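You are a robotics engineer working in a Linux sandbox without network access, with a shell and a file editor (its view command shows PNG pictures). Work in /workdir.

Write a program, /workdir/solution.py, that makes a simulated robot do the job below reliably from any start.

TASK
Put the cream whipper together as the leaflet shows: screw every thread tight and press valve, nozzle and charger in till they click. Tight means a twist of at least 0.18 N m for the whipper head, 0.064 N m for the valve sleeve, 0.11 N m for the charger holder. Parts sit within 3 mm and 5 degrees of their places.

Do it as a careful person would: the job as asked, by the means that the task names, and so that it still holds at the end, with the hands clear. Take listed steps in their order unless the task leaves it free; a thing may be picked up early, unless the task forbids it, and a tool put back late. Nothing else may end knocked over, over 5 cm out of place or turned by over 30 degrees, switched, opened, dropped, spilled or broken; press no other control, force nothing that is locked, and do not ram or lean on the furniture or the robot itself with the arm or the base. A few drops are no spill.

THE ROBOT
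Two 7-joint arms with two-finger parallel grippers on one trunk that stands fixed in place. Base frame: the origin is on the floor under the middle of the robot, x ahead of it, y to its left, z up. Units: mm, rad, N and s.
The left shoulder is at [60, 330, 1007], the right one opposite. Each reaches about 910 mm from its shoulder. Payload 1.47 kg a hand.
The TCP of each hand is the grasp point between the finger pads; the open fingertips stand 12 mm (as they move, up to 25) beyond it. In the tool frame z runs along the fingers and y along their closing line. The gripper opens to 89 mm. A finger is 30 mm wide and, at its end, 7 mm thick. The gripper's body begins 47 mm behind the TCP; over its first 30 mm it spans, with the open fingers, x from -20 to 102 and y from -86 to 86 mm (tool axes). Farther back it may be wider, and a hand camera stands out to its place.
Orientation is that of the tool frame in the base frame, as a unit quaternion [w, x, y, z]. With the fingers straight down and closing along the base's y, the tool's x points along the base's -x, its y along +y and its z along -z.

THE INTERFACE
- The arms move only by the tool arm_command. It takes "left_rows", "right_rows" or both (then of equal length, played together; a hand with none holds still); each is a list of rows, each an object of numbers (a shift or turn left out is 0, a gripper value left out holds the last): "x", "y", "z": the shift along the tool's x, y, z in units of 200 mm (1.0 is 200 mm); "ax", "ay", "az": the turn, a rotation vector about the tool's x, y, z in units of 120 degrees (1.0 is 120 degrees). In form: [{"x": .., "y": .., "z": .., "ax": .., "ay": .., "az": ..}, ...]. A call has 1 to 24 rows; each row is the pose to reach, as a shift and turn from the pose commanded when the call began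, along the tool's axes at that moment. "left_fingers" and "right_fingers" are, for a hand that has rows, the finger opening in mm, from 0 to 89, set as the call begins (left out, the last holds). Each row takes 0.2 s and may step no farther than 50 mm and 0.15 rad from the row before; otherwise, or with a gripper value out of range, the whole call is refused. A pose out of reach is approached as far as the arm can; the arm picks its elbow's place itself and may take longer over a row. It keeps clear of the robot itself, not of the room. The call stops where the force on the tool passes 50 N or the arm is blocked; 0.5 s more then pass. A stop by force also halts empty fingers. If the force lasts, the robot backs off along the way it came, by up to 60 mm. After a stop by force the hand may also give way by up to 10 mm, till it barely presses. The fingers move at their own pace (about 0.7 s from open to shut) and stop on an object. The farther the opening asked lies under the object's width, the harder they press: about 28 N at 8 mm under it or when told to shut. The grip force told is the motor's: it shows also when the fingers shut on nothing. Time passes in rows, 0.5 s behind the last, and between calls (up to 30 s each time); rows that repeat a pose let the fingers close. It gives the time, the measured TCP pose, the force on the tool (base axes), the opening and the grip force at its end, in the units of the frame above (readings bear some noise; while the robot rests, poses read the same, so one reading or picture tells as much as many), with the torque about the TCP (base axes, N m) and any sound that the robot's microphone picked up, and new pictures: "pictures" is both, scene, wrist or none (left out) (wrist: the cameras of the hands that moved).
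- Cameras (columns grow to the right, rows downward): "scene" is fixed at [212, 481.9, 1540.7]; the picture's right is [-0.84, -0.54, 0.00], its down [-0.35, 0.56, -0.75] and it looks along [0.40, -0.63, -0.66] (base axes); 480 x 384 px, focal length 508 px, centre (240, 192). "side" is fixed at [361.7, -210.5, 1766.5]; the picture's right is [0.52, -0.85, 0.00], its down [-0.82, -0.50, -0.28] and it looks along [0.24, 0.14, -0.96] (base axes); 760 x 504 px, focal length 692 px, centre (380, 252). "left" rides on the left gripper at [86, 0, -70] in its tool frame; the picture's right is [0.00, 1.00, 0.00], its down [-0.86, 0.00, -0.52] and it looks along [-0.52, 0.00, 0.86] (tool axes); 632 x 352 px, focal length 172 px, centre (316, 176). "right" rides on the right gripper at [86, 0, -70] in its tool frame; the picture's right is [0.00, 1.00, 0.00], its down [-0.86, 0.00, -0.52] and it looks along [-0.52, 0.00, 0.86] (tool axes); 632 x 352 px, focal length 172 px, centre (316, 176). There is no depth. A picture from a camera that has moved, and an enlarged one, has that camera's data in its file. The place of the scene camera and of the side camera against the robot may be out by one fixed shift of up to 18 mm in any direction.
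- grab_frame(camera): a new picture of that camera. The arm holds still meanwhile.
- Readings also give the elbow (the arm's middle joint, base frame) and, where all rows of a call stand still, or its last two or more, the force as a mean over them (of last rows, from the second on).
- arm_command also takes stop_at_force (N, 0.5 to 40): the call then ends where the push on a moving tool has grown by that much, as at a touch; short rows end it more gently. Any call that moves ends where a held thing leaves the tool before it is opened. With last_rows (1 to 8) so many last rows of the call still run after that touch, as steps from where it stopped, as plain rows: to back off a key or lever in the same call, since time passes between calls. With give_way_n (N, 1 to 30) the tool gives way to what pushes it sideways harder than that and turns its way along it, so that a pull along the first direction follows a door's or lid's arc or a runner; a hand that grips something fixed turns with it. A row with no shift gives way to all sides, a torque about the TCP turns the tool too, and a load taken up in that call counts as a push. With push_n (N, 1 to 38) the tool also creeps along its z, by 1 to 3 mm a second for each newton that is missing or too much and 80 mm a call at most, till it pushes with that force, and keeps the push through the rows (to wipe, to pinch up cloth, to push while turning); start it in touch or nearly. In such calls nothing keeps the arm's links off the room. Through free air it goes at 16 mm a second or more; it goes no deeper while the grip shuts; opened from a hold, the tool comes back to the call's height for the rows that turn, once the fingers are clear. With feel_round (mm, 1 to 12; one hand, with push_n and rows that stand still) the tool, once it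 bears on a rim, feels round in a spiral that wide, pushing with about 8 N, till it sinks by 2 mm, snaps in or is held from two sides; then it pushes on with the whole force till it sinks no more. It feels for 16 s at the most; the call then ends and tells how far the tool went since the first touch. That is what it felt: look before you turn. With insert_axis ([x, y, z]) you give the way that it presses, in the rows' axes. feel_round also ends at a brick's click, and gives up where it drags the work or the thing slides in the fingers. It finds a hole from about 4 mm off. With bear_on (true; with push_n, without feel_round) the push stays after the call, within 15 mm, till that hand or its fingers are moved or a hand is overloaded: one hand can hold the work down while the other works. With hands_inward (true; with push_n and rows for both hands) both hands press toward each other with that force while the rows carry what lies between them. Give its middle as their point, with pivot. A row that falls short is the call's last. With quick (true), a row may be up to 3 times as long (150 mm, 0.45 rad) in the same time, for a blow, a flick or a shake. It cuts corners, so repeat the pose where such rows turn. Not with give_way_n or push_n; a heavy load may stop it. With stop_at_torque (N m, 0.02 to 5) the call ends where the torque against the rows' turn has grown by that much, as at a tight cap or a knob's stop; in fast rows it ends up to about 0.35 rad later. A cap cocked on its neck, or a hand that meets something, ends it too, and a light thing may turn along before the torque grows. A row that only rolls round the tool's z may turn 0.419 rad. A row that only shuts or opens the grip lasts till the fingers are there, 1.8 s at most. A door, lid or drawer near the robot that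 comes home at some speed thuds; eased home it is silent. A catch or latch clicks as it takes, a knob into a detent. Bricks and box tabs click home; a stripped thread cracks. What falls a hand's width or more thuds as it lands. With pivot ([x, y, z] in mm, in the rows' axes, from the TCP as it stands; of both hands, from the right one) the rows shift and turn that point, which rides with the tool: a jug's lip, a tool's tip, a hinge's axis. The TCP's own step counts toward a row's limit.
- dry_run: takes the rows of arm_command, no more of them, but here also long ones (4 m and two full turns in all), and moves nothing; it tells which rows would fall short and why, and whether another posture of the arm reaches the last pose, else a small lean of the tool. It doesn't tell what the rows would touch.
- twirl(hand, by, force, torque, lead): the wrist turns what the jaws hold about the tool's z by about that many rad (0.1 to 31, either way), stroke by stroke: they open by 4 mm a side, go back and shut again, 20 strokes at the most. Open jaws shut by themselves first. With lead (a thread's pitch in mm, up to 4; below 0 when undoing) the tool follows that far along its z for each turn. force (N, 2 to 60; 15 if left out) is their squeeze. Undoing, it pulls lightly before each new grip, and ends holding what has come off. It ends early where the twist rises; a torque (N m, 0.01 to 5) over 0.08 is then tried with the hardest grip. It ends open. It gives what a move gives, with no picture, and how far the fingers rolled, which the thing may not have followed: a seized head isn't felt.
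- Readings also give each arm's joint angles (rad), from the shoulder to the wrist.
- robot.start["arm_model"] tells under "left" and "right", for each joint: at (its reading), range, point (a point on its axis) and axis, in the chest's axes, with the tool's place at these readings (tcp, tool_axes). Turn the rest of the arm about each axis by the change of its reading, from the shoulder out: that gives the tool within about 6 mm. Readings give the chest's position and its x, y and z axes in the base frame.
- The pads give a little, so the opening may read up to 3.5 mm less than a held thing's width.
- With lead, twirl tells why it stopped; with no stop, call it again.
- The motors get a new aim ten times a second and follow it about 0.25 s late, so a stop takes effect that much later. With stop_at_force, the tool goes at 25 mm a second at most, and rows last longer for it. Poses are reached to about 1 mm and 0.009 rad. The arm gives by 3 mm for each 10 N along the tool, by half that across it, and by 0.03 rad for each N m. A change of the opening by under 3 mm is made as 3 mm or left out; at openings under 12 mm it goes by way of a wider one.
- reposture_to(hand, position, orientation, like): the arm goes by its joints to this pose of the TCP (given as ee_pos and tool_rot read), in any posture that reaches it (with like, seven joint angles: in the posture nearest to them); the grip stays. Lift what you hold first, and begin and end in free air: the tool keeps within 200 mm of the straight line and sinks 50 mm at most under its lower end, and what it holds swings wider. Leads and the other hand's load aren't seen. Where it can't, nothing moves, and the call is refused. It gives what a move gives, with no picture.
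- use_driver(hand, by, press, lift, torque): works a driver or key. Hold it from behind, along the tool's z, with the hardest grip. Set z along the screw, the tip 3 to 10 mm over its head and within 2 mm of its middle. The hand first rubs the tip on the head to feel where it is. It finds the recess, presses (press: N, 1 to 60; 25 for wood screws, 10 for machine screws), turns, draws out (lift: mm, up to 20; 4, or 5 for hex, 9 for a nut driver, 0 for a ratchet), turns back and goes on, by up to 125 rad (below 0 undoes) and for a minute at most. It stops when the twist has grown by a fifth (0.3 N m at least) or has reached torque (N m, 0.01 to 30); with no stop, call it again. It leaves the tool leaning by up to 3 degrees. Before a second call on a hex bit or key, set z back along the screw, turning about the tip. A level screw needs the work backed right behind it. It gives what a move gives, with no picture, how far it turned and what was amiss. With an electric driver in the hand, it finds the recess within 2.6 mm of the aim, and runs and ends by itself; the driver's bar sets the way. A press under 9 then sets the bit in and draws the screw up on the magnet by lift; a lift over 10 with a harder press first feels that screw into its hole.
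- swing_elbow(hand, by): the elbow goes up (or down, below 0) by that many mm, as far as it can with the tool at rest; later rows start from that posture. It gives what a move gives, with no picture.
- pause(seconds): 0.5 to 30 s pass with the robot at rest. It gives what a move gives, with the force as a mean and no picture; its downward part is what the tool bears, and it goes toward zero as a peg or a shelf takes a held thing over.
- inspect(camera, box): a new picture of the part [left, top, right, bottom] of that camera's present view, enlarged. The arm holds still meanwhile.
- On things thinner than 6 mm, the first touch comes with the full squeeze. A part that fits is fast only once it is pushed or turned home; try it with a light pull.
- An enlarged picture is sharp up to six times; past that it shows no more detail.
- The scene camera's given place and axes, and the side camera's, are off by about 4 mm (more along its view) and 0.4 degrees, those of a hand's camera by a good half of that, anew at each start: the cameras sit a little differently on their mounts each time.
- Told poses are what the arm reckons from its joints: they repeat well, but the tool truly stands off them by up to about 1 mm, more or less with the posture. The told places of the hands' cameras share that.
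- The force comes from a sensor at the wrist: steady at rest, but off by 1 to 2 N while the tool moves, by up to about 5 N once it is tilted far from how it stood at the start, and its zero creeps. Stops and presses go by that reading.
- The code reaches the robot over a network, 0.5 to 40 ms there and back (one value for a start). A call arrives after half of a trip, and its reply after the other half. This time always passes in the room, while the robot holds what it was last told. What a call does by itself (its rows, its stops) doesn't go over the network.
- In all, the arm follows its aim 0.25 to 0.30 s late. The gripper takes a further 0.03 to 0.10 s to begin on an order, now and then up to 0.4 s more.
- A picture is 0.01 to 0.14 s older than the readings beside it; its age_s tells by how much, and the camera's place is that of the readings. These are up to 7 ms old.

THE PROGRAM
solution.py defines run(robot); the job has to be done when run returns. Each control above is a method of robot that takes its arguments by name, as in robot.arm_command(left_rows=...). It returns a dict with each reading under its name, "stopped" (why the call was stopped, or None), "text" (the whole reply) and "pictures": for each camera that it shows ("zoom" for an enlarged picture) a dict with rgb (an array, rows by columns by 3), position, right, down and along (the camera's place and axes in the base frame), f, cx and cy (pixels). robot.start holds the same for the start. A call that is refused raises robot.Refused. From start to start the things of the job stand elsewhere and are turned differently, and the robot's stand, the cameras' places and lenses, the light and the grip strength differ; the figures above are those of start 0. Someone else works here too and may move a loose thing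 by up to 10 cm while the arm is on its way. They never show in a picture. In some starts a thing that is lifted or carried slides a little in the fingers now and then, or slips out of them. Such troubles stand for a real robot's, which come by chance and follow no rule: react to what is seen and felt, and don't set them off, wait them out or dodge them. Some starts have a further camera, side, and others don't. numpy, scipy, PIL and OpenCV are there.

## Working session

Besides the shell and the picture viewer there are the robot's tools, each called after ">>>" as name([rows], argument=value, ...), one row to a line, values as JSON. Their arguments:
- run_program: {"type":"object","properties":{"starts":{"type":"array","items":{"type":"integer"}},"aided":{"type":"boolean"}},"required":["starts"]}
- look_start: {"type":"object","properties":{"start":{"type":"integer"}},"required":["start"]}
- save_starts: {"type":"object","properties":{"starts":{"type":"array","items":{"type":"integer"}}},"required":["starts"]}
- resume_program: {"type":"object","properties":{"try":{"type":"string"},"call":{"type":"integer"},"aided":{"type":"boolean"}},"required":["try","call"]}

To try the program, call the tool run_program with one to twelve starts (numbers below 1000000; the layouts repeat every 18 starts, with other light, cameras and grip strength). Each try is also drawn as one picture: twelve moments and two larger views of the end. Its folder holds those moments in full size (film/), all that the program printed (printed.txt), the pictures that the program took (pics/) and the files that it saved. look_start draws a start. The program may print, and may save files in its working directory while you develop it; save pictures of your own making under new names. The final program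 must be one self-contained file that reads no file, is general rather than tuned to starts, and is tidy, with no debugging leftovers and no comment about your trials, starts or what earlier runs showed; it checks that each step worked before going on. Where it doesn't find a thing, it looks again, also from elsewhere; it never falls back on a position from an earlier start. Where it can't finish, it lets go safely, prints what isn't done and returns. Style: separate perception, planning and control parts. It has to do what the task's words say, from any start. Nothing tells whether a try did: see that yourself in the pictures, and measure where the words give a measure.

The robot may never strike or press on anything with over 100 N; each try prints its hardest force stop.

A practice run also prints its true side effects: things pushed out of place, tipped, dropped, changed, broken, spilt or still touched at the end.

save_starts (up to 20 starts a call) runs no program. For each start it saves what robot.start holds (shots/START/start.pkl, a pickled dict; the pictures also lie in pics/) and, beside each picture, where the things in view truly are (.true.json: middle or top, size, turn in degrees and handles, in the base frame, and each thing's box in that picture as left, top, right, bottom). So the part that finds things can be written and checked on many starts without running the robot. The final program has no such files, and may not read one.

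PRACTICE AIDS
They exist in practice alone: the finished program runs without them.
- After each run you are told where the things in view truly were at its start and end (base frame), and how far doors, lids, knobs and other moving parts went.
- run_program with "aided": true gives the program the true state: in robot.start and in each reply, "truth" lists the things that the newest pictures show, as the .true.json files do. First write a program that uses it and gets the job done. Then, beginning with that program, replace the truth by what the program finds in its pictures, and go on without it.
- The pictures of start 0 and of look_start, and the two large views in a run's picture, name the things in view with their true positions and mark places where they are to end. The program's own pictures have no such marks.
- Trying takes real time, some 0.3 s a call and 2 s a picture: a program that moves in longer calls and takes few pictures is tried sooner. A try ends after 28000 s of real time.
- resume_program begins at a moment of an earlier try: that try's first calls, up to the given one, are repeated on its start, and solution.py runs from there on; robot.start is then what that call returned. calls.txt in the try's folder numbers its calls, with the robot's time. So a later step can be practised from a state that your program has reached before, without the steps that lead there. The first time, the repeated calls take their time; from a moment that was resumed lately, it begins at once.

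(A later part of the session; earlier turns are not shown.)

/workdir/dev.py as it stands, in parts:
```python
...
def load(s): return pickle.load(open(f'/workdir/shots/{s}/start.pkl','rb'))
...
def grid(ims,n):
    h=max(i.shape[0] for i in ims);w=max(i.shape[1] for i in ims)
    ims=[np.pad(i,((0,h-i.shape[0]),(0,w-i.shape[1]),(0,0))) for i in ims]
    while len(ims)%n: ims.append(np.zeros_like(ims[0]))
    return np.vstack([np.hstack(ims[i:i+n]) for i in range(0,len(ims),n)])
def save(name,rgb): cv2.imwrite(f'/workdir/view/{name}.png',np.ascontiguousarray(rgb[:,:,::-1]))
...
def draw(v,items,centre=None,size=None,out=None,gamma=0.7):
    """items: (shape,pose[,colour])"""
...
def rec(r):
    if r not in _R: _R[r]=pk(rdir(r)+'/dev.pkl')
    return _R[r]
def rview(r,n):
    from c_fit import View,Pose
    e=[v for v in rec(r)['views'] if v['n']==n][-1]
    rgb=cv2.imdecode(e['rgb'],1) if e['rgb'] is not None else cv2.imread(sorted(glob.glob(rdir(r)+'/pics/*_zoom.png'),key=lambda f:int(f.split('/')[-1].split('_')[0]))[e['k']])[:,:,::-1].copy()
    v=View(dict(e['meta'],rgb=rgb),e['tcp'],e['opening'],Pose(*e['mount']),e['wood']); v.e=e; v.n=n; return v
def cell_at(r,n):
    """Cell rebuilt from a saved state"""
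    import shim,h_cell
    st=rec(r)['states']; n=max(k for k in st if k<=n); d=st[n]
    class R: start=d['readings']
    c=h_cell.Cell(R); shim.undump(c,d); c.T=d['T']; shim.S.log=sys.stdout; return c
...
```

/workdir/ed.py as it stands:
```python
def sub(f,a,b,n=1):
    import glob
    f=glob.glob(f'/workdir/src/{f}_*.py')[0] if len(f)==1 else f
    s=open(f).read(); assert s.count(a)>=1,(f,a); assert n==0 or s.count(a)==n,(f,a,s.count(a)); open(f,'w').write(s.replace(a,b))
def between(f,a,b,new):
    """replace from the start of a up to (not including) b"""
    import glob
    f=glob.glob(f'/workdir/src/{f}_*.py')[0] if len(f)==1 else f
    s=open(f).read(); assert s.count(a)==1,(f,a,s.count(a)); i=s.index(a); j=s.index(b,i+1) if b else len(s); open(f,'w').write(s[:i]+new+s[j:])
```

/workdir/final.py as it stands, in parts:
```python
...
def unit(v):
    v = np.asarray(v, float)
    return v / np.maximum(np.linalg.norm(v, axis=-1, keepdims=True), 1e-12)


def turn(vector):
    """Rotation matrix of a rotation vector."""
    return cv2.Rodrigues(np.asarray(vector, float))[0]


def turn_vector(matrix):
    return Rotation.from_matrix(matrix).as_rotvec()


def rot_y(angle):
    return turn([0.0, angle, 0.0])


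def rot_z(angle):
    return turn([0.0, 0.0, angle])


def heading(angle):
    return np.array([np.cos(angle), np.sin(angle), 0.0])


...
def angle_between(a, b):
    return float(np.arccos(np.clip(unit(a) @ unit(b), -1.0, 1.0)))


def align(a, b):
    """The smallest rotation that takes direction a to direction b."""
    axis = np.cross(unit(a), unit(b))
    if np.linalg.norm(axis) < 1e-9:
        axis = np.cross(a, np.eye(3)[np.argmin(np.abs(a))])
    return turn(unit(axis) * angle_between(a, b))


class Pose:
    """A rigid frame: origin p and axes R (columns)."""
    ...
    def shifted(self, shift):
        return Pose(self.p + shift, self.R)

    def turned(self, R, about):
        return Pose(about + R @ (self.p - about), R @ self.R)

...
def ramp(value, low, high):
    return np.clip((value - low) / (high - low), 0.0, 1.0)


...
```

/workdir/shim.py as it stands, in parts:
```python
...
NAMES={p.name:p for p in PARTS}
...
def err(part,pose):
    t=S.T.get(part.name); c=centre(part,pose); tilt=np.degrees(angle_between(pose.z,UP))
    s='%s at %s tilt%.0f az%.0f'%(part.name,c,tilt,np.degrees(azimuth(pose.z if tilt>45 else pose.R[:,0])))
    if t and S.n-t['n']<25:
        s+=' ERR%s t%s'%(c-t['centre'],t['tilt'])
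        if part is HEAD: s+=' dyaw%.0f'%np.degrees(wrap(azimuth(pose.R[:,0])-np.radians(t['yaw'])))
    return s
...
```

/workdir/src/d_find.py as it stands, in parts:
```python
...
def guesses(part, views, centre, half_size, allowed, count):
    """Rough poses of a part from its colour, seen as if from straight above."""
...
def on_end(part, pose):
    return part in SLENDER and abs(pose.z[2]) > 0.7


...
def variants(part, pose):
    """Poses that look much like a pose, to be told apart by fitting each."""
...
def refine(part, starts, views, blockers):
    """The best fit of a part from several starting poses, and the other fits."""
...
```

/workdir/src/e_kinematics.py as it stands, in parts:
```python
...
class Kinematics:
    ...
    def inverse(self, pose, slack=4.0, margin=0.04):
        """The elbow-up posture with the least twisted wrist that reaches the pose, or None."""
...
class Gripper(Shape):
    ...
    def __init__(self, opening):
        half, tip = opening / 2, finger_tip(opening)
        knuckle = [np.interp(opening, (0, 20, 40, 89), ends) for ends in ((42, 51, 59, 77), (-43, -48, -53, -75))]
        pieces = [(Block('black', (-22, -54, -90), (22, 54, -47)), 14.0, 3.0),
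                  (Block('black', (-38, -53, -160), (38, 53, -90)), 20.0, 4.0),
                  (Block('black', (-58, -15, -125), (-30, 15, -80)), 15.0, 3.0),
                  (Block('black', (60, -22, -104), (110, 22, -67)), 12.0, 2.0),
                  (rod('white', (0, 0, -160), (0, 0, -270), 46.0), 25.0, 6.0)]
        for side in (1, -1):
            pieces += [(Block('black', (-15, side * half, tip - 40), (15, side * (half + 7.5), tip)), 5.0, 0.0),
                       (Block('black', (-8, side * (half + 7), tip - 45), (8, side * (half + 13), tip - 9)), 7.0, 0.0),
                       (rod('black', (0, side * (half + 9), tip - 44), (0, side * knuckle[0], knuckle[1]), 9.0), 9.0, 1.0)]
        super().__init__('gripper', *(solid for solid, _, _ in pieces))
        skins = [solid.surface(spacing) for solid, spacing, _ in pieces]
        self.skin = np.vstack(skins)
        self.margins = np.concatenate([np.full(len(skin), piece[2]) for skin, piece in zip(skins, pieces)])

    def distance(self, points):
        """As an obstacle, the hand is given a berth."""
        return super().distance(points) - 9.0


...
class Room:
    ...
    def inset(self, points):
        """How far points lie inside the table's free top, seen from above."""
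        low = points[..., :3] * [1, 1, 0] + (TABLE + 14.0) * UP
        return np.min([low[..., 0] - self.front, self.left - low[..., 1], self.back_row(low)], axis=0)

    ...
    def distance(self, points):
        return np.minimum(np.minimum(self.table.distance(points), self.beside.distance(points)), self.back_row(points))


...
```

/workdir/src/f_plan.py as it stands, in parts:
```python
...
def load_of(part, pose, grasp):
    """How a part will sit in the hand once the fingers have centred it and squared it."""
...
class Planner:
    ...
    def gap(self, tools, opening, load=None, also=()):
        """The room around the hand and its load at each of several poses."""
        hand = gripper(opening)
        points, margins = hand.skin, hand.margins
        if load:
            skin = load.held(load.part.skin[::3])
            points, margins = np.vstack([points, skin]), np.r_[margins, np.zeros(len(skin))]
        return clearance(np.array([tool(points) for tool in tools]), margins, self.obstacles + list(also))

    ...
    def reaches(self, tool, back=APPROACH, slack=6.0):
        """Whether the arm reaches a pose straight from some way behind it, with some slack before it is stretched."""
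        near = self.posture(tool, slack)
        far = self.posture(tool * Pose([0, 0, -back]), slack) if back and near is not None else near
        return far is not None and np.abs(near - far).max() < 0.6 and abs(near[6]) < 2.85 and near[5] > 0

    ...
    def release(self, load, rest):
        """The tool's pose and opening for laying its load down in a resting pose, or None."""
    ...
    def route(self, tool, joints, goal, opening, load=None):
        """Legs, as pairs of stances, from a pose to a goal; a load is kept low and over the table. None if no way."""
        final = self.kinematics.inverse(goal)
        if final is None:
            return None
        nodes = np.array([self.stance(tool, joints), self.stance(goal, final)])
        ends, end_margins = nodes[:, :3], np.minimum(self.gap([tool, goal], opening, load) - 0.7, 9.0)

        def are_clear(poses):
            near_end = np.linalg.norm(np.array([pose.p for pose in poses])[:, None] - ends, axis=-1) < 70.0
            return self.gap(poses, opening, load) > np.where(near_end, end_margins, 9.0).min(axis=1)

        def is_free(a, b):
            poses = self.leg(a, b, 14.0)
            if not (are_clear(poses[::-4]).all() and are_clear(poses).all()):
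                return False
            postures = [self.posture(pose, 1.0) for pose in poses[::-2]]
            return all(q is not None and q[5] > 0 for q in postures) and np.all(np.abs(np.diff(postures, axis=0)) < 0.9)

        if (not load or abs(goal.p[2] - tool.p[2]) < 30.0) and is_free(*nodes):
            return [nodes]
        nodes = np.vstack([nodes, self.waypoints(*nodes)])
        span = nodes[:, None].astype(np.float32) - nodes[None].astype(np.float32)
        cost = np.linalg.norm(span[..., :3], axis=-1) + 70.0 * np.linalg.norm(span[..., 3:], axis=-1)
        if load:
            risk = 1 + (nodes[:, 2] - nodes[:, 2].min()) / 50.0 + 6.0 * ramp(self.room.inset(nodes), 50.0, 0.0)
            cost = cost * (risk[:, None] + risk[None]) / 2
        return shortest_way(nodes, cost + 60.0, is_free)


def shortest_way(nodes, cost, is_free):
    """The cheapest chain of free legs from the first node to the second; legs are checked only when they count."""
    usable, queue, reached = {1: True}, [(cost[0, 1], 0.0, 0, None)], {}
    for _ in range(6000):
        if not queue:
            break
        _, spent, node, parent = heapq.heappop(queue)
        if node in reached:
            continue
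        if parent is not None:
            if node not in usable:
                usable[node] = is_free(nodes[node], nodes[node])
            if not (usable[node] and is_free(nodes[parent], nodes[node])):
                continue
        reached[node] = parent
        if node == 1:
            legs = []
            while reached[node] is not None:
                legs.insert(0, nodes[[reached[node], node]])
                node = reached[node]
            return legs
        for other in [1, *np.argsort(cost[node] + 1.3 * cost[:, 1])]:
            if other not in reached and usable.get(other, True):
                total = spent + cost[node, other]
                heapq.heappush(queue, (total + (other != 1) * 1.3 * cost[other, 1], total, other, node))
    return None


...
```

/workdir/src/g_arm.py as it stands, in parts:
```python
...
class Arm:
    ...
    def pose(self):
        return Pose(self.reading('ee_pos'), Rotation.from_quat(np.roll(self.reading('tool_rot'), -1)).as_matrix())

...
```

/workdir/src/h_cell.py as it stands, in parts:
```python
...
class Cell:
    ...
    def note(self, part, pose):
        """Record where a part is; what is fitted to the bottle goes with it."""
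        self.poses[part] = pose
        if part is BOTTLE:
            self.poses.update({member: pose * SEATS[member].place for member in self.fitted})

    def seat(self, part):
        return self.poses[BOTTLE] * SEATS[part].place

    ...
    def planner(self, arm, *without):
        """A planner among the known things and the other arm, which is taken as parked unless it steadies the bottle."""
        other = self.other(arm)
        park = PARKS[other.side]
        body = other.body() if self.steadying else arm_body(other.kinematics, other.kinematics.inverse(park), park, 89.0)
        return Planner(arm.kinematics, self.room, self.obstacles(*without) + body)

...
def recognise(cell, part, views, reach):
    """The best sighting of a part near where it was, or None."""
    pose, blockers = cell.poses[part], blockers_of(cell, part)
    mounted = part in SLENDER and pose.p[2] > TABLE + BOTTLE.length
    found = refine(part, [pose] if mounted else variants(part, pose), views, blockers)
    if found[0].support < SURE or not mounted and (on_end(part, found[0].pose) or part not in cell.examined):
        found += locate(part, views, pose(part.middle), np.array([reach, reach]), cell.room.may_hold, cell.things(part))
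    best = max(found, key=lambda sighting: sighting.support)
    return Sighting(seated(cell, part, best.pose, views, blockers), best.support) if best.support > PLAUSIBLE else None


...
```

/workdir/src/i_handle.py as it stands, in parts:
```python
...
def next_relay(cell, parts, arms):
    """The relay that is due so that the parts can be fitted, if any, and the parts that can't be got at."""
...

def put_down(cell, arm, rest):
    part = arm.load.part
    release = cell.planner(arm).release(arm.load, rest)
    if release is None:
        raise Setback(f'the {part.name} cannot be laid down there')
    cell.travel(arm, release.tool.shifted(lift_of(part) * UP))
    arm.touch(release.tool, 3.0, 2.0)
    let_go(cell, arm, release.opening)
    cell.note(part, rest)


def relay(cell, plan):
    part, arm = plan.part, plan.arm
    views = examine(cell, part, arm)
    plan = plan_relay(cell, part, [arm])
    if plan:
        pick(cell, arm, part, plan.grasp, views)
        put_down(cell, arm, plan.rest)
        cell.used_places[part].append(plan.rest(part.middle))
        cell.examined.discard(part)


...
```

View /workdir/view/a.png

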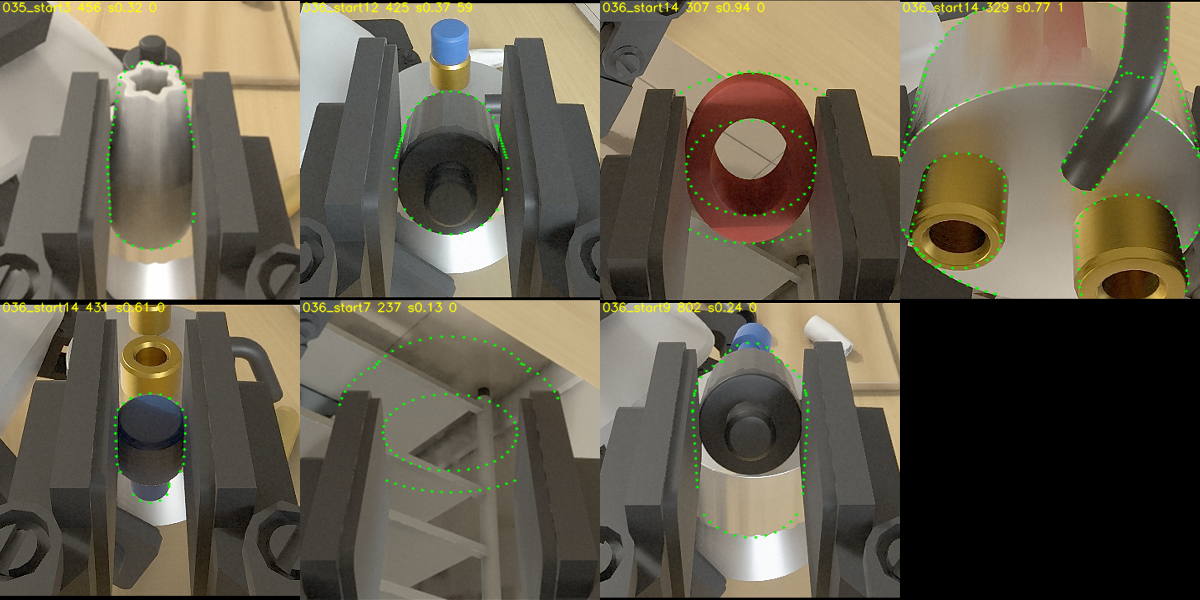

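```bash
cd /workdir; cat > /tmp/e4.py <<'E'
import sys; sys.path.insert(0,'/workdir')
from ed import *
between('f','    def release(','    def fitting_pose','''    def release(self, load, rest):
        """The tool's pose and opening for laying its load down in a resting pose, or None.

        A load that sits too far askew in the fingers is set on its edge, to settle by itself.
        """
        tool, opening, skin = rest * load.held.inverse(), min(load.width + 12.0, 89.0), load.part.skin
        if load.part in SLENDER:
            tool = tool.turned(turn(rest.z * np.arctan2(np.cross(UP, tool.z) @ rest.z, -tool.z[2])), rest.p)
        lean = turn_vector(align(tool.z, -UP))
        tool = tool.turned(turn(max(np.linalg.norm(lean) - 0.8, 0.0) * unit(lean)), rest(load.part.middle))
        tool = tool.shifted((rest(skin)[:, 2].min() - (tool * load.held)(skin)[:, 2].min()) * UP)
        if self.reaches(tool):
            for height in (0.7, 3.0, 6.0, 10.0):
                raised = tool.shifted(height * UP)
                if min(self.gap([raised], width)[0] for width in (load.width, opening + 4.0)) > 1.2:
                    return Grasp(raised, opening, load.width, height)
        return None

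''')
E
python /tmp/e4.py; cat dry.py; (time OMP_NUM_THREADS=1 python dry.py 0 1 2 3 4 5 6 7 8 > /tmp/d0.txt 2>&1 &  OMP_NUM_THREADS=1 python dry.py 9 10 11 12 13 14 15 16 17 > /tmp/d1.txt 2>&1; wait); cut -c1-260 /tmp/d0.txt /tmp/d1.txt
```

```text
"""Kinematic dry run of the job logic with true poses (no physics, no pictures)."""
import sys,time
from dev import *
import j_job as J, h_cell as H, i_handle as I, g_arm as G
from j_job import *
S=load(0)
def scene(s):
    sc=pk(f'view/scene{s}.pkl'); T=data(s)['truth']; P={}
    for p in PARTS:
        q=Pose(*sc['poses'][p.name]); t=T[p.name]; tilt=np.radians(t['tilt'])
        d=heading(azimuth(q.z)); R=align(q.z,UP*np.cos(tilt)+d*np.sin(tilt))@q.R
        if p is HEAD: R=align(UP,R[:,2])@rot_z(np.radians(t['yaw']))
        c=np.array(t['centre'],float); m=p.middle+([0,9,6] if p is HEAD else 0); q=Pose(c-R@m,R)
        if t['tilt'] in(0,90):
            low=q(p.skin)[:,2].min(); q=q.shifted(UP*((780 if low<785 else 790)-low))
        P[p]=q
    f,l=sc['front'],sc['left']; b=T['board']
    return Room(f,l,*[Pose(*q) for q in pk(f'view/back{s}.pkl')]),Pose(np.r_[b['centre'][:2],780],rot_z(np.radians(b['yaw']+90))),P
class Robot:
    class Refused(Exception): pass
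    start=S
def setpose(a,p,q=None):
    a.aim=p; a.readings[a.side+'_ee_pos']=p.p; a.readings[a.side+'_tool_rot']=np.roll(Rotation.from_matrix(p.R).as_quat(),1)
    q=a.kinematics.inverse(p,0.,0.)
    if q is None: print('   NO IK',p.p)
    else: a.readings[a.side+'_joint angles']=q
ROWS=[0]
def follow(a,poses,fingers=None,**o):
    setpose(a,poses[-1]); ROWS[0]+=len(poses)+2.5
    if fingers is not None: a.readings[a.side+'_grip_width']=fingers; a.readings[a.side+'_grip_force']=0
    return dict(stopped=None)
def grip(a,w):
    sq=w<a.opening-9 and sys._getframe(1).f_code.co_name in('pick','steady_bottle','holding','swivel')
    a.readings[a.side+'_grip_width']=(w+10 if w!=26 and w!=45 else 27 if w==26 else 62) if sq else w; a.readings[a.side+'_grip_force']=20*sq
G.Arm.follow=follow; G.Arm.reposture=setpose; G.Arm.grip=grip; G.Arm.look=lambda *a:None; G.Arm.calibrate=lambda a:True
def patch(n,f):
    for m in (H,I,J):
        if hasattr(m,n): setattr(m,n,f)
patch('recognise',lambda cell,part,views,reach:Sighting(cell.poses[part],1.)); patch('refit_surroundings',lambda *a:None); patch('confirm',lambda *a:None)
patch('sight_whipper',lambda *a,**k:1.); patch('sight_load',lambda a:None)
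import os
ALL=os.environ.get('ALL'); TURN=[0]; TW=[0]
def lower(cell,tool):
    p=cell.right.load.part; TURN[0]=0; setpose(cell.right,tool.shifted(slack_of(p)*UP))
    if ALL and p is NOZZLE: cell.right.load=cell.right.load._replace(held=cell.right.load.held.turned(rot_y(.1),cell.right.load.held.p))
    if p not in THREADS and not ALL: cell.fast.add(p)
    return True
_rd=J.run_down
def run_down(arm,thread):
    q=arm.joints[6]; _rd(arm,thread); TURN[0]+=arm.joints[6]-q; TW[0]=0; return TURN[0]>18
def twist(a): TW[0]+=.1; return TW[0] if sys._getframe(1).f_code.co_name!='screw' else 0
_screw=J.screw
def screw(cell,part):
    q=cell.poses[part]
    if ALL: _screw(cell,part)
    cell.note(part,Pose(cell.seat(part).p,rot_z(.6 if ALL else -0.15)@q.R)); cell.fast.add(part)
G.Arm.twist=twist; G.Arm.call=lambda *a,**k:{}
patch('lower',lower); patch('screw',screw); patch('run_down',run_down)
for n in('press','swivel','square'):
    def w(*a,f=getattr(J,n),n=n): LOG.append(n); f(*a)
    patch(n,w)
LOG=[]
_pick=I.pick
def pick(cell,arm,part,g,v): LOG.append('%s%s%s%.1f'%(part.name[:3],'' if sys._getframe(1).f_code.co_name=='fit_next' else '>','L' if arm is cell.left else '',g.cost)); _pick(cell,arm,part,g,v)
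pick.__code__=pick.__code__.replace(co_name='pick'); patch('pick',pick)
_route=Planner.route; RT=[]
def route(*a):
    t=time.time(); r=_route(*a); RT.append(time.time()-t)
    if r is None or RT[-1]>12: LOG.append('[route %s %.0fs %s->%s %s]'%(r and len(r),RT[-1],a[1].p.round(),a[3].p.round(),a[5] and a[5].part.name))
    return r
Planner.route=route
J.print=lambda s:None if 'fitted.' in s and 'Not' not in s or 'together' in s else LOG.append('<'+s+'>')
def go(s,sc=None):
    room,board,P=sc or scene(s); C=H.Cell
    def mk(robot):
        c=C(robot); c.room,c.board,c.poses=room,board,dict(P); setpose(c.left,PARKS['left']); setpose(c.right,LOOKOUTS['right'][1]); go.cell=c; return c
    J.Cell=mk; LOG.clear(); RT.clear(); ROWS[0]=0; t=time.time(); J.run(Robot())
    out=[k for i,k in enumerate(LOG) if k not in LOG[max(0,i-4):i]]
    print(s,' '.join(out)[:900],'| %.0fs route %.0fs sim %.0fs'%(time.time()-t,sum(RT),ROWS[0]*.2),flush=True)
if __name__=='__main__':
    import signal
    def alarm(*a): raise KeyboardInterrupt
    signal.signal(signal.SIGALRM,alarm)
    for s in map(int,sys.argv[1:]):
        signal.alarm(150)
        try: go(s)
        except KeyboardInterrupt: print(s,'TIMEOUT',' '.join(LOG)[:400],flush=True)
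0 bot>0.0 val>L1.0 sle>L1.1 noz>L0.1 hol>L1.1 hol>0.0 sea0.5 hea0.4 val0.1 sle0.3 noz0.0 cha0.1 hol0.0 | 34s route 21s sim 444s
1 bot>0.0 sea>0.0 val>0.0 sle>L1.1 noz>0.0 cha>1.5 hol>3.4 sea0.0 hea0.4 val0.0 sle0.3 noz0.0 cha0.1 hol0.9 | 40s route 23s sim 436s
2 bot>0.0 val>0.1 noz>1.9 cha>0.1 hol>L3.1 sea0.5 hea0.1 val0.1 sle0.4 noz0.1 cha0.1 hol0.3 | 28s route 17s sim 392s
3 bot>0.0 val>0.0 sle>L0.4 noz>1.2 cha>2.5 hol>0.4 sea0.0 hea0.0 swivel val0.2 sle0.1 noz0.1 cha0.1 hol0.1 | 40s route 19s sim 413s
4 bot>0.0 hea>0.4 noz>0.3 hol>0.1 sea0.0 hea0.0 swivel val0.3 sle0.1 noz0.0 cha0.2 hol0.0 | 17s route 8s sim 361s
5 bot>0.0 val>L0.0 noz>1.5 hol>L0.0 sea0.5 hea0.0 swivel val0.2 sle0.1 noz0.1 cha0.3 hol0.0 | 34s route 26s sim 386s
6 TIMEOUT bot>0.0 hea>0.4 hea>0.0 hea>0.0 hea>0.0 hea>0.0 hea>0.0 hea>0.0 hea>0.0 hea>0.0 hea>0.0 hea>0.0 hea>0.0 val>L2.0 noz>L0.0 cha>L0.1 cha>0.1 hol>L0.1 hol>0.1 [route None 11s [598.  88. 841.]->[ 617. -412.  832.] holder] <Setback: there is no free way f
7 bot>0.0 val>L3.5 sle>0.1 noz>L2.3 cha>L1.4 hol>L2.3 sea1.4 hea0.0 val0.1 sle0.1 noz0.1 cha0.0 hol0.0 | 43s route 31s sim 450s
8 bot>0.0 sea>1.2 hea>1.8 val>L0.4 noz>1.0 hol>L0.1 hol>0.1 sea0.0 hea0.0 val0.2 sle0.2 noz0.2 cha1.5 hol0.0 | 45s route 29s sim 457s
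9 bot>0.0 sea>0.0 hea>0.0 val>L0.1 val>0.1 noz>0.7 sea0.0 hea0.1 swivel val0.0 sle0.2 noz0.1 cha0.2 hol0.2 | 27s route 11s sim 460s
10 bot>0.0 val>0.1 sle>0.9 noz>L1.4 cha>L0.4 sea0.0 hea0.2 val0.1 sle0.1 noz0.1 cha0.0 hol0.3 | 26s route 17s sim 398s
11 bot>0.0 val>0.5 sle>L0.1 noz>L0.1 cha>0.9 hol>1.0 sea0.5 hea0.5 swivel val0.1 sle0.1 noz0.1 cha0.0 hol0.1 | 49s route 39s sim 444s
12 bot>0.5 sea>L0.0 hea>0.0 val>0.1 sle>0.1 noz>2.4 cha>L1.1 cha>0.1 hol>0.1 sea0.0 hea0.2 swivel val0.1 sle0.2 noz0.1 cha0.2 hol0.1 | 66s route 26s sim 695s
13 hol>0.1 bot>0.0 hea>L0.0 val>0.1 sle>0.1 noz>L0.1 cha>2.0 sea0.0 hea>0.0 hea0.1 val0.1 sle0.0 noz0.0 cha0.1 hol0.1 | 53s route 34s sim 511s
14 TIMEOUT bot>0.0 sea>0.5 hea>0.5 hea>0.0 hea>0.0 hea>0.0 hea>0.0 hea>0.0 val>0.5 noz>L0.1 noz>0.1 cha>L0.0 cha>0.1 hol>0.1 [route None 11s [524.  36. 831.]->[ 617. -412.  832.] holder] <Setback: there is no free way for the hand.> [route None 12s [524.  36. 
15 bot>0.0 sea>0.0 val>0.0 noz>0.1 cha>0.2 hol>0.1 sea0.0 hea0.4 swivel val0.2 sle0.2 noz0.1 cha0.1 hol0.2 | 30s route 17s sim 423s
16 bot>0.0 sea>0.0 hea>0.0 val>0.1 cha>L0.0 cha>0.1 hol>0.1 [route 5 12s [513. -26. 831.]->[ 614. -451.  832.] holder] noz>0.4 sea0.0 hea0.1 val0.0 sle0.1 noz0.1 cha0.1 hol0.1 | 64s route 32s sim 469s
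17 bot>0.0 hea>L0.1 val>L0.0 sle>L1.2 hol>0.4 sea0.5 hea0.0 swivel val0.2 sle0.1 noz0.2 cha0.0 hol0.0 | 49s route 36s sim 412s
real	7m11.171s
user	7m5.256s
sys	0m2.480s
```

```bash
cd /workdir; cat > /tmp/e5.py <<'E'
import sys; sys.path.insert(0,'/workdir')
from ed import *
sub('e',"super().distance(points) - 9.0","super().distance(points) - 4.0")
sub('e',"((42, 51, 59, 77), (-43, -48, -53, -75))","((44, 54, 62, 79), (-45, -51, -56, -78))")
between('f',"        if load:\n            risk =","\n\ndef shortest_way",'''        risk = 1 + (nodes[:, 2] - nodes[:, 2].min()) / 50.0 + 6.0 * ramp(self.room.inset(nodes), 50.0, 0.0)
        careful = load and shortest_way(nodes, cost * (risk[:, None] + risk[None]) / 2 + 60.0, is_free)
        return careful or shortest_way(nodes, cost + 60.0, is_free)
''')
sub('i',"""        cell.used_places[part].append(plan.rest(part.middle))
        cell.examined.discard(part)
""","")
sub('i',"""    release = cell.planner(arm).release(arm.load, rest)
    if release is None:""","""    cell.used_places[part].append(rest(part.middle))
    cell.examined.discard(part)
    release = cell.planner(arm).release(arm.load, rest)
    if release is None:""")
sub('j',"""            put_down(cell, arm, rest)
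            cell.examined.discard(part)
""","""            put_down(cell, arm, rest)
""")
E
python /tmp/e5.py;  (time OMP_NUM_THREADS=1 python dry.py 6 13 16 2 > /tmp/d0.txt 2>&1 &  OMP_NUM_THREADS=1 python dry.py 14 12 7 8 > /tmp/d1.txt 2>&1; wait); cut -c1-260 /tmp/d0.txt /tmp/d1.txt
```

```text
6 bot>0.0 hea>0.4 val>L2.0 noz>L0.0 noz>0.1 cha>L0.1 cha>0.1 hol>L0.1 hol>0.1 sea0.0 hea0.0 val0.1 sle>0.9 sle0.3 noz0.0 cha0.1 hol0.1 | 67s route 43s sim 515s
13 hol>0.1 bot>0.0 hea>L0.0 val>0.1 sle>0.1 noz>L0.1 cha>2.0 sea0.0 hea0.0 val0.1 sle0.3 noz0.0 cha0.1 hol0.1 | 37s route 24s sim 448s
16 bot>0.0 sea>0.0 val>0.1 cha>L0.0 cha>0.1 hol>0.1 noz>0.4 sea0.0 hea1.5 [route 3 16s [ 597. -159.  839.]->[ 575. -332.  969.] head] swivel val0.0 sle0.1 noz0.1 cha0.1 hol0.1 | 68s route 43s sim 432s
2 bot>0.0 val>0.1 noz>1.9 cha>0.1 hol>L3.1 sea0.0 hea0.1 val0.1 sle0.4 noz0.1 cha0.1 hol0.3 | 26s route 13s sim 391s
14 bot>0.0 sea>0.5 hea>0.5 val>0.5 noz>L0.1 noz>0.1 cha>L0.0 cha>0.1 hol>0.1 sea0.0 hea0.0 swivel val0.1 sle1.4 noz0.0 cha0.1 hol0.1 | 58s route 35s sim 488s
12 bot>0.5 sea>L0.0 val>0.1 sle>0.1 noz>2.4 cha>L1.1 cha>0.0 hol>0.1 sea0.0 hea0.0 val0.1 sle0.0 noz0.0 cha0.0 hol0.0 | 43s route 23s sim 460s
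7 bot>0.0 val>L3.5 sle>0.1 noz>L2.3 cha>L1.4 hol>L2.3 sea1.4 hea0.0 val0.1 sle0.1 noz0.1 cha0.0 hol0.0 | 51s route 36s sim 443s
8 bot>0.0 sea>1.2 hea>1.8 val>L0.4 noz>1.0 hol>L0.1 hol>0.1 sea0.0 hea0.0 val0.2 sle0.2 noz0.2 cha0.8 hol0.0 | 46s route 30s sim 461s
real	3m18.911s
user	3m15.317s
sys	0m1.190s
```

```bash
cd /workdir; python - <<'E'
from dev import *
for r in ('036_start14','036_start9','036_start7'):
    S=rec(r)['states']; print(r,[(k,round(S[k]['readings']['t'],1)) for k in S if (430<k<445 and '14' in r) or (325<k<340 and '9' in r) or (225<k<245 and '7' in r)])
E
cat > solution.py <<'E'
import shim
def run(robot):
    t=robot.start['t']
    R={688.5:('036_start14',436,4),0:None}
    import pickle
    for r,n,steps in (('036_start14',436,4),('036_start9',334,6)):
        d=pickle.load(open(f'/workdir/runs/{r}/dev.pkl','rb'))['states'][n]
        if abs(d['readings']['t']-t)<0.5: return shim.run(robot,(r,n),steps)
E
```

```text
036_start14 [(436, 688.5)]
036_start9 [(334, 519.3)]
036_start7 [(237, 370.1), (242, 376.4)]
```

>>> resume_program(try="036_start14", call=436, aided=true)

```text
start 14: the program crashed; ended at 689 s after 0 calls; force stops 0; side effects: whip bottle is still touched; picture: runs/037_start14/film.png
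truly, at the start (base frame, mm): whipper bottle middle [661.0, -144.0, 847.0], turned -82.0 degrees; red seal middle [741.0, -31.0, 785.0], turned -120.0 degrees; whipper head middle [647.0, 96.0, 810.0], turned -36.0 degrees; blue valve middle [519.0, -7.0, 787.0], turned 119.0 degrees; valve sleeve middle [610.0, -76.0, 791.0], turned 98.0 degrees; star nozzle middle [726.0, 137.0, 799.0], turned 128.0 degrees; cream charger middle [607.0, 298.0, 789.0], turned 111.0 degrees; charger holder middle [524.0, 36.0, 793.0], turned 47.0 degrees
truly, at the end (base frame, mm): whipper bottle middle [625.0, -304.0, 848.0], turned -92.0 degrees; red seal middle [626.0, -304.0, 913.0], turned 163.0 degrees; whipper head middle [633.0, -307.0, 920.0], turned -109.0 degrees; blue valve middle [630.0, -291.0, 946.0], turned -119.0 degrees; valve sleeve middle [610.0, -76.0, 791.0], turned 98.0 degrees; star nozzle middle [697.0, -193.0, 788.0], turned 90.0 degrees; cream charger middle [716.0, -253.0, 789.0], turned 135.0 degrees; charger holder middle [635.0, -417.0, 794.0], turned -90.0 degrees; teaspoon middle [892.0, -426.0, 834.0], turned -75.0 degrees; small black cup middle [898.0, -455.0, 808.0], turned -90.0 degrees; leaflet middle [896.0, -106.0, 913.0], turned -90.0 degrees; blender speed dial middle [906.0, -641.0, 857.0], turned to 0.0 degrees (shut 0.0, open 135.0); whipper parts board middle [645.0, 125.0, 794.0], turned -90.0 degrees
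truly, parts that move: kitchen scale tare button slides from 0 (shut) to 2 (open) mm: -0 at the start, -0 to -0 on the way, -0 at the end; blender speed dial turns from 0 (shut) to 135 (open) degrees: 0 at the start, 0 to 0 on the way, 0 at the end
Traceback (most recent call last):
  File "solution.py", line 1, in <module>
    import shim
ModuleNotFoundError: No module named 'shim'
```

>>> resume_program(try="036_start9", call=334, aided=true)

```text
start 9: the program crashed; ended at 519 s after 0 calls; force stops 0; side effects: whip bottle is still touched; picture: runs/038_start9/film.png
truly, at the start (base frame, mm): whipper bottle middle [665.0, -282.0, 847.0], turned -79.0 degrees; red seal middle [561.0, 106.0, 785.0], turned 144.0 degrees; whipper head middle [562.0, -231.0, 800.0], turned 82.0 degrees; blue valve middle [707.0, 126.0, 787.0], turned 140.0 degrees; valve sleeve middle [585.0, -4.0, 801.0], turned -42.0 degrees; star nozzle middle [641.0, 133.0, 788.0], turned 148.0 degrees; cream charger middle [734.0, -263.0, 789.0], turned 151.0 degrees; charger holder middle [577.0, -70.0, 803.0], turned 92.0 degrees
truly, at the end (base frame, mm): whipper bottle middle [582.0, -336.0, 848.0], turned -118.0 degrees; red seal middle [583.0, -337.0, 913.0], turned 37.0 degrees; whipper head middle [591.0, -337.0, 920.0], turned -95.0 degrees; blue valve middle [675.0, -235.0, 791.0], turned -52.0 degrees; valve sleeve middle [588.0, -4.0, 801.0], turned -3.0 degrees; star nozzle middle [658.0, -121.0, 798.0], turned -116.0 degrees; cream charger middle [734.0, -263.0, 789.0], turned 151.0 degrees; charger holder middle [579.0, -69.0, 804.0], turned 23.0 degrees; leaflet middle [905.0, -265.0, 913.0], turned -90.0 degrees; whipper parts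 board middle [625.0, -54.0, 794.0], turned -94.0 degrees; kitchen scale tare button middle [804.0, 15.0, 799.0], slid to -0.0 (shut 0.0, open 2.0); kitchen scale middle [890.0, 70.0, 789.0], turned -90.0 degrees; teaspoon middle [892.0, -576.0, 834.0], turned -75.0 degrees; small black cup middle [898.0, -605.0, 808.0], turned -90.0 degrees; pineapple piece middle [1034.0, -532.0, 814.0], turned 98.0 degrees; pineapple piece middle [1044.0, -536.0, 814.0], turned 92.0 degrees
truly, parts that move: kitchen scale tare button slides from 0 (shut) to 2 (open) mm: -0 at the start, -0 to -0 on the way, -0 at the end
Traceback (most recent call last):
  File "solution.py", line 1, in <module>
    import shim
ModuleNotFoundError: No module named 'shim'
```

```bash
cd /workdir; cat shim_solution.py; sed -i '1i import sys; sys.path.insert(0,"/workdir")' solution.py; cp solution.py resume_solution.py
```

```text
import sys; sys.path[:0]=['/workdir']
import shim
def run(robot): shim.run(robot)
```

>>> resume_program(try="036_start14", call=436, aided=true)

```text
start 14: the program ran to its end; ended at 795 s after 59 calls; force stops 0; side effects: whip bottle is still touched; picture: runs/039_start14/film.png
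truly, at the start (base frame, mm): whipper bottle middle [661.0, -144.0, 847.0], turned -82.0 degrees; red seal middle [741.0, -31.0, 785.0], turned -120.0 degrees; whipper head middle [647.0, 96.0, 810.0], turned -36.0 degrees; blue valve middle [519.0, -7.0, 787.0], turned 119.0 degrees; valve sleeve middle [610.0, -76.0, 791.0], turned 98.0 degrees; star nozzle middle [726.0, 137.0, 799.0], turned 128.0 degrees; cream charger middle [607.0, 298.0, 789.0], turned 111.0 degrees; charger holder middle [524.0, 36.0, 793.0], turned 47.0 degrees
truly, at the end (base frame, mm): whipper bottle middle [625.0, -305.0, 848.0], turned -92.0 degrees; whipper head middle [633.0, -308.0, 920.0], turned -109.0 degrees; blue valve middle [630.0, -290.0, 941.0], turned 54.0 degrees; valve sleeve middle [630.0, -290.0, 951.0], turned -107.0 degrees; star nozzle middle [697.0, -193.0, 788.0], turned 90.0 degrees; cream charger middle [716.0, -253.0, 789.0], turned 135.0 degrees; charger holder middle [635.0, -417.0, 794.0], turned -90.0 degrees; teaspoon middle [892.0, -426.0, 834.0], turned -75.0 degrees; small black cup middle [898.0, -455.0, 808.0], turned -90.0 degrees; leaflet middle [896.0, -106.0, 913.0], turned -90.0 degrees; blender speed dial middle [906.0, -641.0, 857.0], turned to 0.0 degrees (shut 0.0, open 135.0); whipper parts board middle [645.0, 125.0, 794.0], turned -90.0 degrees
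truly, parts that move: blender speed dial turns from 0 (shut) to 135 (open) degrees: 0 at the start, 0 to 0 on the way, 0 at the end; kitchen scale tare button slides from 0 (shut) to 2 (open) mm: -0 at the start, -0 to -0 on the way, -0 at the end
```

>>> resume_program(try="036_start9", call=334, aided=true)

```text
start 9: the program ran to its end; ended at 521 s after 0 calls; force stops 0; side effects: whip bottle is still touched; whip valve is still touched; picture: runs/040_start9/film.png
truly, at the start (base frame, mm): whipper bottle middle [665.0, -282.0, 847.0], turned -79.0 degrees; red seal middle [561.0, 106.0, 785.0], turned 144.0 degrees; whipper head middle [562.0, -231.0, 800.0], turned 82.0 degrees; blue valve middle [707.0, 126.0, 787.0], turned 140.0 degrees; valve sleeve middle [585.0, -4.0, 801.0], turned -42.0 degrees; star nozzle middle [641.0, 133.0, 788.0], turned 148.0 degrees; cream charger middle [734.0, -263.0, 789.0], turned 151.0 degrees; charger holder middle [577.0, -70.0, 803.0], turned 92.0 degrees
truly, at the end (base frame, mm): whipper bottle middle [582.0, -336.0, 848.0], turned -118.0 degrees; whipper head middle [591.0, -337.0, 920.0], turned -95.0 degrees; blue valve middle [727.0, -280.0, 845.0], turned -107.0 degrees; valve sleeve middle [588.0, -4.0, 801.0], turned -3.0 degrees; star nozzle middle [658.0, -121.0, 798.0], turned -116.0 degrees; cream charger middle [734.0, -263.0, 789.0], turned 151.0 degrees; charger holder middle [579.0, -69.0, 804.0], turned 23.0 degrees; leaflet middle [905.0, -265.0, 913.0], turned -90.0 degrees; whipper parts board middle [625.0, -54.0, 794.0], turned -94.0 degrees; kitchen scale tare button middle [804.0, 15.0, 799.0], slid to -0.0 (shut 0.0, open 2.0); teaspoon middle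 [892.0, -576.0, 834.0], turned -75.0 degrees; small black cup middle [898.0, -605.0, 808.0], turned -90.0 degrees; pineapple piece middle [1034.0, -532.0, 814.0], turned 98.0 degrees; pineapple piece middle [1030.0, -551.0, 814.0], turned -24.0 degrees; pineapple piece middle [1044.0, -536.0, 814.0], turned 92.0 degrees; pineapple piece middle [1040.0, -544.0, 823.0], turned 39.0 degrees
truly, parts that move: kitchen scale tare button slides from 0 (shut) to 2 (open) mm: -0 at the start, -0 to -0 on the way, -0 at the end
```

```bash
cd /workdir; python lg.py 39 14 0 | cut -c1-150; python lg.py 40 9 0 | cut -c1-150
```

```text
== 039_start14
442  see valve at [ 629.6 -291.1 945.8] tilt14 az73 ERR[-0.4 -0.1 -0.2] t11 s0.97 [439, 442]
442  whipper s0.69 head at [ 632.8 -307.4 920. ] tilt0 az-109 ERR[-0.2 -0.4 0. ] t0 dyaw0
442 PRESS square
447  heard snap in ['square', 'fasten', 'fit_next']
453  see valve at [ 630. -287.4 941. ] tilt20 az73 ERR[0. 1.6 0. ] t0 s0.87 [451, 453]
453  whipper s0.70 head at [ 632.8 -307.4 920. ] tilt0 az-109 ERR[-0.2 -0.4 0. ] t0 dyaw0
453 PICK right valve cost2.9 open27 lean48
457  confirm valve at [ 630.3 -287.5 940.8] tilt19 az73 ERR[ 0.3 1.5 -0.2] t0
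461  heard pop in ['go', 'pick', 'fit_next']
461  holds w13.6 f21.8
464  whipper s0.76 head at [ 632.8 -308. 920. ] tilt0 az-109 ERR[-0.2 -1. 0. ] t0 dyaw0
465  inhand s0.76 valve at [ 602.5 -367.4 966.8] tilt14 az-115 ERR[-0.5 -0.4 -1.2] t19 moved [-0.3 0. 1.1] 13.9deg 465
468  heard snap in ['push', 'lower', 'put_on']
468  lower True off [ 0.5 -0.2 -1.4]
475  see valve at [ 629.4 -290.1 940.4] tilt6 az-115 ERR[-0.6 -0.1 -0.6] t1 s0.99 [472, 475]
475  whipper s0.70 head at [ 632.7 -307.2 920. ] tilt0 az-109 ERR[-0.3 0.8 0. ] t0 dyaw0
475 >> The valve is fitted.
479  see sleeve at [609.2 -74.1 790.9] tilt90 az-171 ERR[-0.8 1.9 -0.1] t90 s0.73 [477, 479]
479 PICK right sleeve cost1.0 open35 lean5
483  confirm sleeve at [609.3 -75.3 790.9] tilt90 az-173 ERR[-0.7 0.7 -0.1] t90
487  holds w22.1 f20.1
487  route 3 5s [600.6 -76.9 831.9] [ 595. -390.4 994.9]
490  whipper s0.33 head at [ 633.1 -308.6 920.1] tilt0 az-109 ERR[ 0.1 -0.6 0.1] t0 dyaw0
491  inhand s0.39 sleeve at [ 600.7 -373.8 984.6] tilt1 az-108 ERR[ 0.7 0.2 -0.4] t1 moved [-1.5 -0. 0.1] 0.1deg 491
493  lower True off [0.3 1.3 3.9]
495 END real 133s cpu 9s
Traceback (most recent call last):
  File "/workdir/lg.py", line 5, in <module>
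    L=open(d+'/log.txt').read().split('\n'); print('==',d.split('/')[-1])
      ~~~~^^^^^^^^^^^^^^
FileNotFoundError: [Errno 2] No such file or directory: '/workdir/runs/040_start9/log.txt'
```

```bash
cd /workdir; cat > /tmp/e6.py <<'E'
import sys; sys.path.insert(0,'/workdir')
from ed import *
sub('h',"""    found = refine(part, [pose] if mounted else variants(part, pose), views, blockers)
""","""    found = refine(part, [pose, cell.seat(part)] if mounted else variants(part, pose), views, blockers)
""")
sub('h',"mounted = part in SLENDER and pose.p[2] > TABLE + BOTTLE.length","mounted = part in SLENDER and BOTTLE in cell.poses and pose.p[2] > TABLE + BOTTLE.length")
E
python /tmp/e6.py; python - <<'E'
from dev import *
from j_job import *
import shim
c=cell_at('036_start9',334); V=[rview('036_start9',n) for n in (336,338)]; shim.S.T=V[1].e['truth']; shim.S.n=338
print(c.examined and [p.name for p in c.examined])
s=shim.H.recognise(c,VALVE,V,60.); c.note(VALVE,s.pose)
plan,stuck=next_relay(c,[VALVE],[c.right]); print(plan and (plan.grasp.cost,plan.grasp.tool.z,plan.rest.p),stuck)
if plan: print(c.planner(c.right,VALVE).release(load_of(VALVE,s.pose,plan.grasp),plan.rest))
c=cell_at('039_start14',449); V=[rview('039_start14',n) for n in (451,453)]; shim.S.T=V[1].e['truth']; shim.S.n=453
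s=shim.H.recognise(c,VALVE,V,60.)
E
```

```text
['holder', 'bottle', 'nozzle', 'charger', 'sleeve', 'head', 'seal']
    0 #338   see valve at [ 677.  -239.9  786.7] tilt90 az119 ERR[ 2.  -4.9 -4.3] t180 s0.64 [336, 338]
None []
    0 #453   see valve at [ 629.9 -289.3  940. ] tilt2 az-109 ERR[-0.1 -0.3 -1. ] t0 s0.99 [451, 453]
```

```bash
cd /workdir; python - <<'E'
from dev import *
from j_job import *
import shim
c=cell_at('036_start9',334); V=[rview('036_start9',n) for n in (336,338)]; shim.S.T=V[1].e['truth']; shim.S.n=338
p=c.poses[VALVE]; print(p.p)
for g in guesses(VALVE,V,p(VALVE.middle),np.array([60.,60]),c.room.may_hold,3):
    print('guess',shim.err(VALVE,g))
    for s in refine(VALVE,variants(VALVE,g),V,[]): print('   ',shim.err(VALVE,s.pose),s.support)
for s in refine(VALVE,[Pose([675,-235,802],rot_y(np.pi)),Pose([677,-239,802],rot_y(np.pi))],V,[]): print('   ',shim.err(VALVE,s.pose),s.support)
E
```

```text
[ 699.7 -231.4  782.6]
guess valve at [ 675.3 -226.6  795. ] tilt0 az0 ERR[0.3 8.4 4. ] t180
    valve at [ 674.9 -230.7  792.8] tilt6 az0 ERR[-0.1  4.3  1.8] t180 0.5623571618752976
    valve at [ 675.5 -231.   797.9] tilt174 az-75 ERR[0.5 4.  6.9] t180 0.5553776846266443
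guess valve at [ 684.3 -246.1  795. ] tilt0 az0 ERR[  9.3 -11.1   4. ] t180
    valve at [ 683.9 -243.7  799.2] tilt4 az0 ERR[ 8.9 -8.7  8.2] t180 0.2852954416723677
    valve at [ 684.2 -244.3  800.9] tilt166 az-32 ERR[ 9.2 -9.3  9.9] t180 0.26015341518742563
guess valve at [ 676.8 -237.1  790.8] tilt90 az120 ERR[ 1.8 -2.1 -0.2] t180
    valve at [ 676.7 -238.3  789. ] tilt99 az123 ERR[ 1.7 -3.3 -2. ] t180 0.6384981332839555
    valve at [ 675.6 -234.4  792.7] tilt102 az-75 ERR[0.6 0.6 1.7] t180 0.573559108009809
    valve at [ 675.2 -235.5  790.4] tilt179 az-176 ERR[ 0.2 -0.5 -0.6] t180 0.9657040042225725
    valve at [ 675.2 -235.5  790.4] tilt180 az167 ERR[ 0.2 -0.5 -0.6] t180 0.9624769372347103
```

```bash
cd /workdir; cat > /tmp/e7.py <<'E'
import sys; sys.path.insert(0,'/workdir')
from ed import *
between('d',"def variants(","def wrong_way_round",'''def variants(part, pose):
    """Poses that look much like a pose, to be told apart by fitting each."""
    middle = pose(part.middle)
    if part is BOTTLE:
        turns = [np.eye(3)]
    elif part is HEAD:
        turns = [rot_z(yaw) for yaw in TURNS[::2]]
    elif part is SEAL:
        turns = [np.eye(3)] + [turn(0.45 * heading(yaw)) for yaw in TURNS[::6]]
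    else:
        turns = [np.eye(3), turn(np.pi * (heading(0.0) if on_end(part, pose) else UP))]
    poses = [pose.turned(R, middle) for R in turns]
    if part in SLENDER and not on_end(part, pose):
        poses += variants(part, Pose(middle - part.radius * UP))
    return poses


''')
E
python /tmp/e7.py; cat > rc.py <<'E'
"""regression of recognise on table parts: python rc.py run start.."""
import sys,glob,time
from dev import *
from j_job import *
import shim,io
for s in sys.argv[2:]:
    r='%03d_start%s'%(int(sys.argv[1]),s); R=rec(r); out=[]; t0=time.time(); k=0
    for kind,name,ns,res in R['fits']:
        part=shim.NAMES[name]
        if part not in SLENDER or not res or res[0][2]>900: continue
        V=[rview(r,n) for n in ns]; c=cell_at(r,ns[0]); shim.S.log=io.StringIO(); c.poses={shim.NAMES[k]:Pose(*q) for k,q in V[0].e['poses'].items()}; c.examined=set()
        new=shim.H.recognise(c,part,V,60.); old=Pose(*res); T=V[-1].e['truth'].get(name); k+=1
        if not new or angle_between(new.pose.z,old.z)>.15 or np.linalg.norm(new.pose.p-old.p)>2:
            shim.S.T=V[-1].e['truth']; shim.S.n=ns[-1]; print(r,ns,'OLD',shim.err(part,old),'NEW',new and (shim.err(part,new.pose),round(new.support,2)),flush=True)
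    print(r,k,'%.1fs each'%((time.time()-t0)/k),flush=True)
E
(OMP_NUM_THREADS=1 timeout 560 python rc.py 36 6 7 8 9 10 11 > /tmp/d0.txt 2>&1 & OMP_NUM_THREADS=1 timeout 560 python rc.py 36 12 13 14 15 16 17 > /tmp/d1.txt 2>&1; wait); cut -c1-230 /tmp/d0.txt /tmp/d1.txt
```

```text
036_start6 25 0.8s each
036_start7 [88, 90] OLD valve at [738.6 183.4 786.8] tilt90 az-146 ERR[ 0.6 -0.6 -0.2] t90 NEW ('valve at [734.5 181.8 781.5] tilt9 az-0 ERR[-3.5 -2.2 -5.5] t90', 0.72)
036_start7 14 0.6s each
036_start8 5 0.6s each
036_start9 [336, 338] OLD valve at [ 677.  -239.9  786.7] tilt90 az119 ERR[ 2.  -4.9 -4.3] t180 NEW ('valve at [ 675.3 -235.6  791. ] tilt180 az115 ERR[ 0.3 -0.6 -0. ] t180', 0.96)
036_start9 18 0.5s each
036_start10 21 0.6s each
036_start11 20 0.7s each
036_start12 24 0.7s each
036_start13 5 0.7s each
036_start14 21 0.6s each
036_start15 18 0.7s each
036_start16 [129, 131] OLD charger at [697.5 195.4 790.2] tilt86 az155 ERR[ 0.5 -0.6  1.2] t90 NEW None
036_start16 17 0.8s each
036_start17 18 0.8s each
```

```bash
cd /workdir; python lg.py 36 7 78 100 | cut -c1-150;  python lg.py 36 16 120 140 | cut -c1-150; python - <<'E'
from dev import *
from j_job import *
import shim
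r='036_start7'; V=[rview(r,n) for n in (88,90)]; shim.S.T=V[1].e['truth']; shim.S.n=90; c=cell_at(r,88)
p=Pose(*V[0].e['poses']['valve']); print(p.p)
for s in refine(VALVE,variants(VALVE,p),V,[]): print('   ',shim.err(VALVE,s.pose),s.support)
E
```

```text
== 036_start7
90  see valve at [738.6 183.4 786.8] tilt90 az-146 ERR[ 0.6 -0.6 -0.2] t90 s0.68 [88, 90]
97  see sleeve at [460.9 223.3 791. ] tilt90 az99 ERR[-0.1 -0.7 -0. ] t90 s0.75 [95, 97]
97 PICK right sleeve cost0.1 open35 lean0
100  confirm sleeve at [461.1 223.3 791. ] tilt90 az100 ERR[ 0.1 -0.7 -0. ] t90
== 036_start16
127  see charger NONE [125, 127]
131  see charger at [697.5 195.4 790.2] tilt86 az155 ERR[ 0.5 -0.6 1.2] t90 s0.81 [129, 131]
136  see charger at [697.8 196.3 789. ] tilt90 az155 ERR[ 0.8 0.3 -0. ] t90 s0.78 [133, 136]
136 PICK left charger cost0.0 open31 lean0
139  confirm charger at [697.8 196.5 789. ] tilt90 az155 ERR[ 0.8 0.5 -0. ] t90
[746.9 190.6 786.8]
    valve at [734.5 181.8 781.5] tilt9 az-0 ERR[-3.5 -2.2 -5.5] t90 0.7211594335792456
    valve at [738.6 183.3 787.2] tilt85 az-145 ERR[ 0.6 -0.7  0.2] t90 0.67608306070219
    valve at [734.9 179.9 790.7] tilt166 az112 ERR[-3.1 -4.1  3.7] t90 0.6271431965463812
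    valve at [736.8 183.4 784.1] tilt117 az20 ERR[-1.2 -0.6 -2.9] t90 0.5042821883347768
```

```bash
cd /workdir; python - <<'E'
from dev import *
from j_job import *
import shim
r='036_start7'; V=[rview(r,n) for n in (88,90)]; c=cell_at(r,88)
p=Pose(*V[0].e['poses']['valve']); F=refine(VALVE,variants(VALVE,p),V,[]); ims=[]
for v in V:
    cen=F[1].pose(VALVE.middle); d=np.linalg.norm(cen-v.camera.p); print(d)
    ims+=[draw(v,[(VALVE,F[k].pose)],cen,70*v.f/d,280) for k in (0,1)]
save('a',grid(ims,4))
E
```

```text
202.36481500176916
202.50821792972184
```

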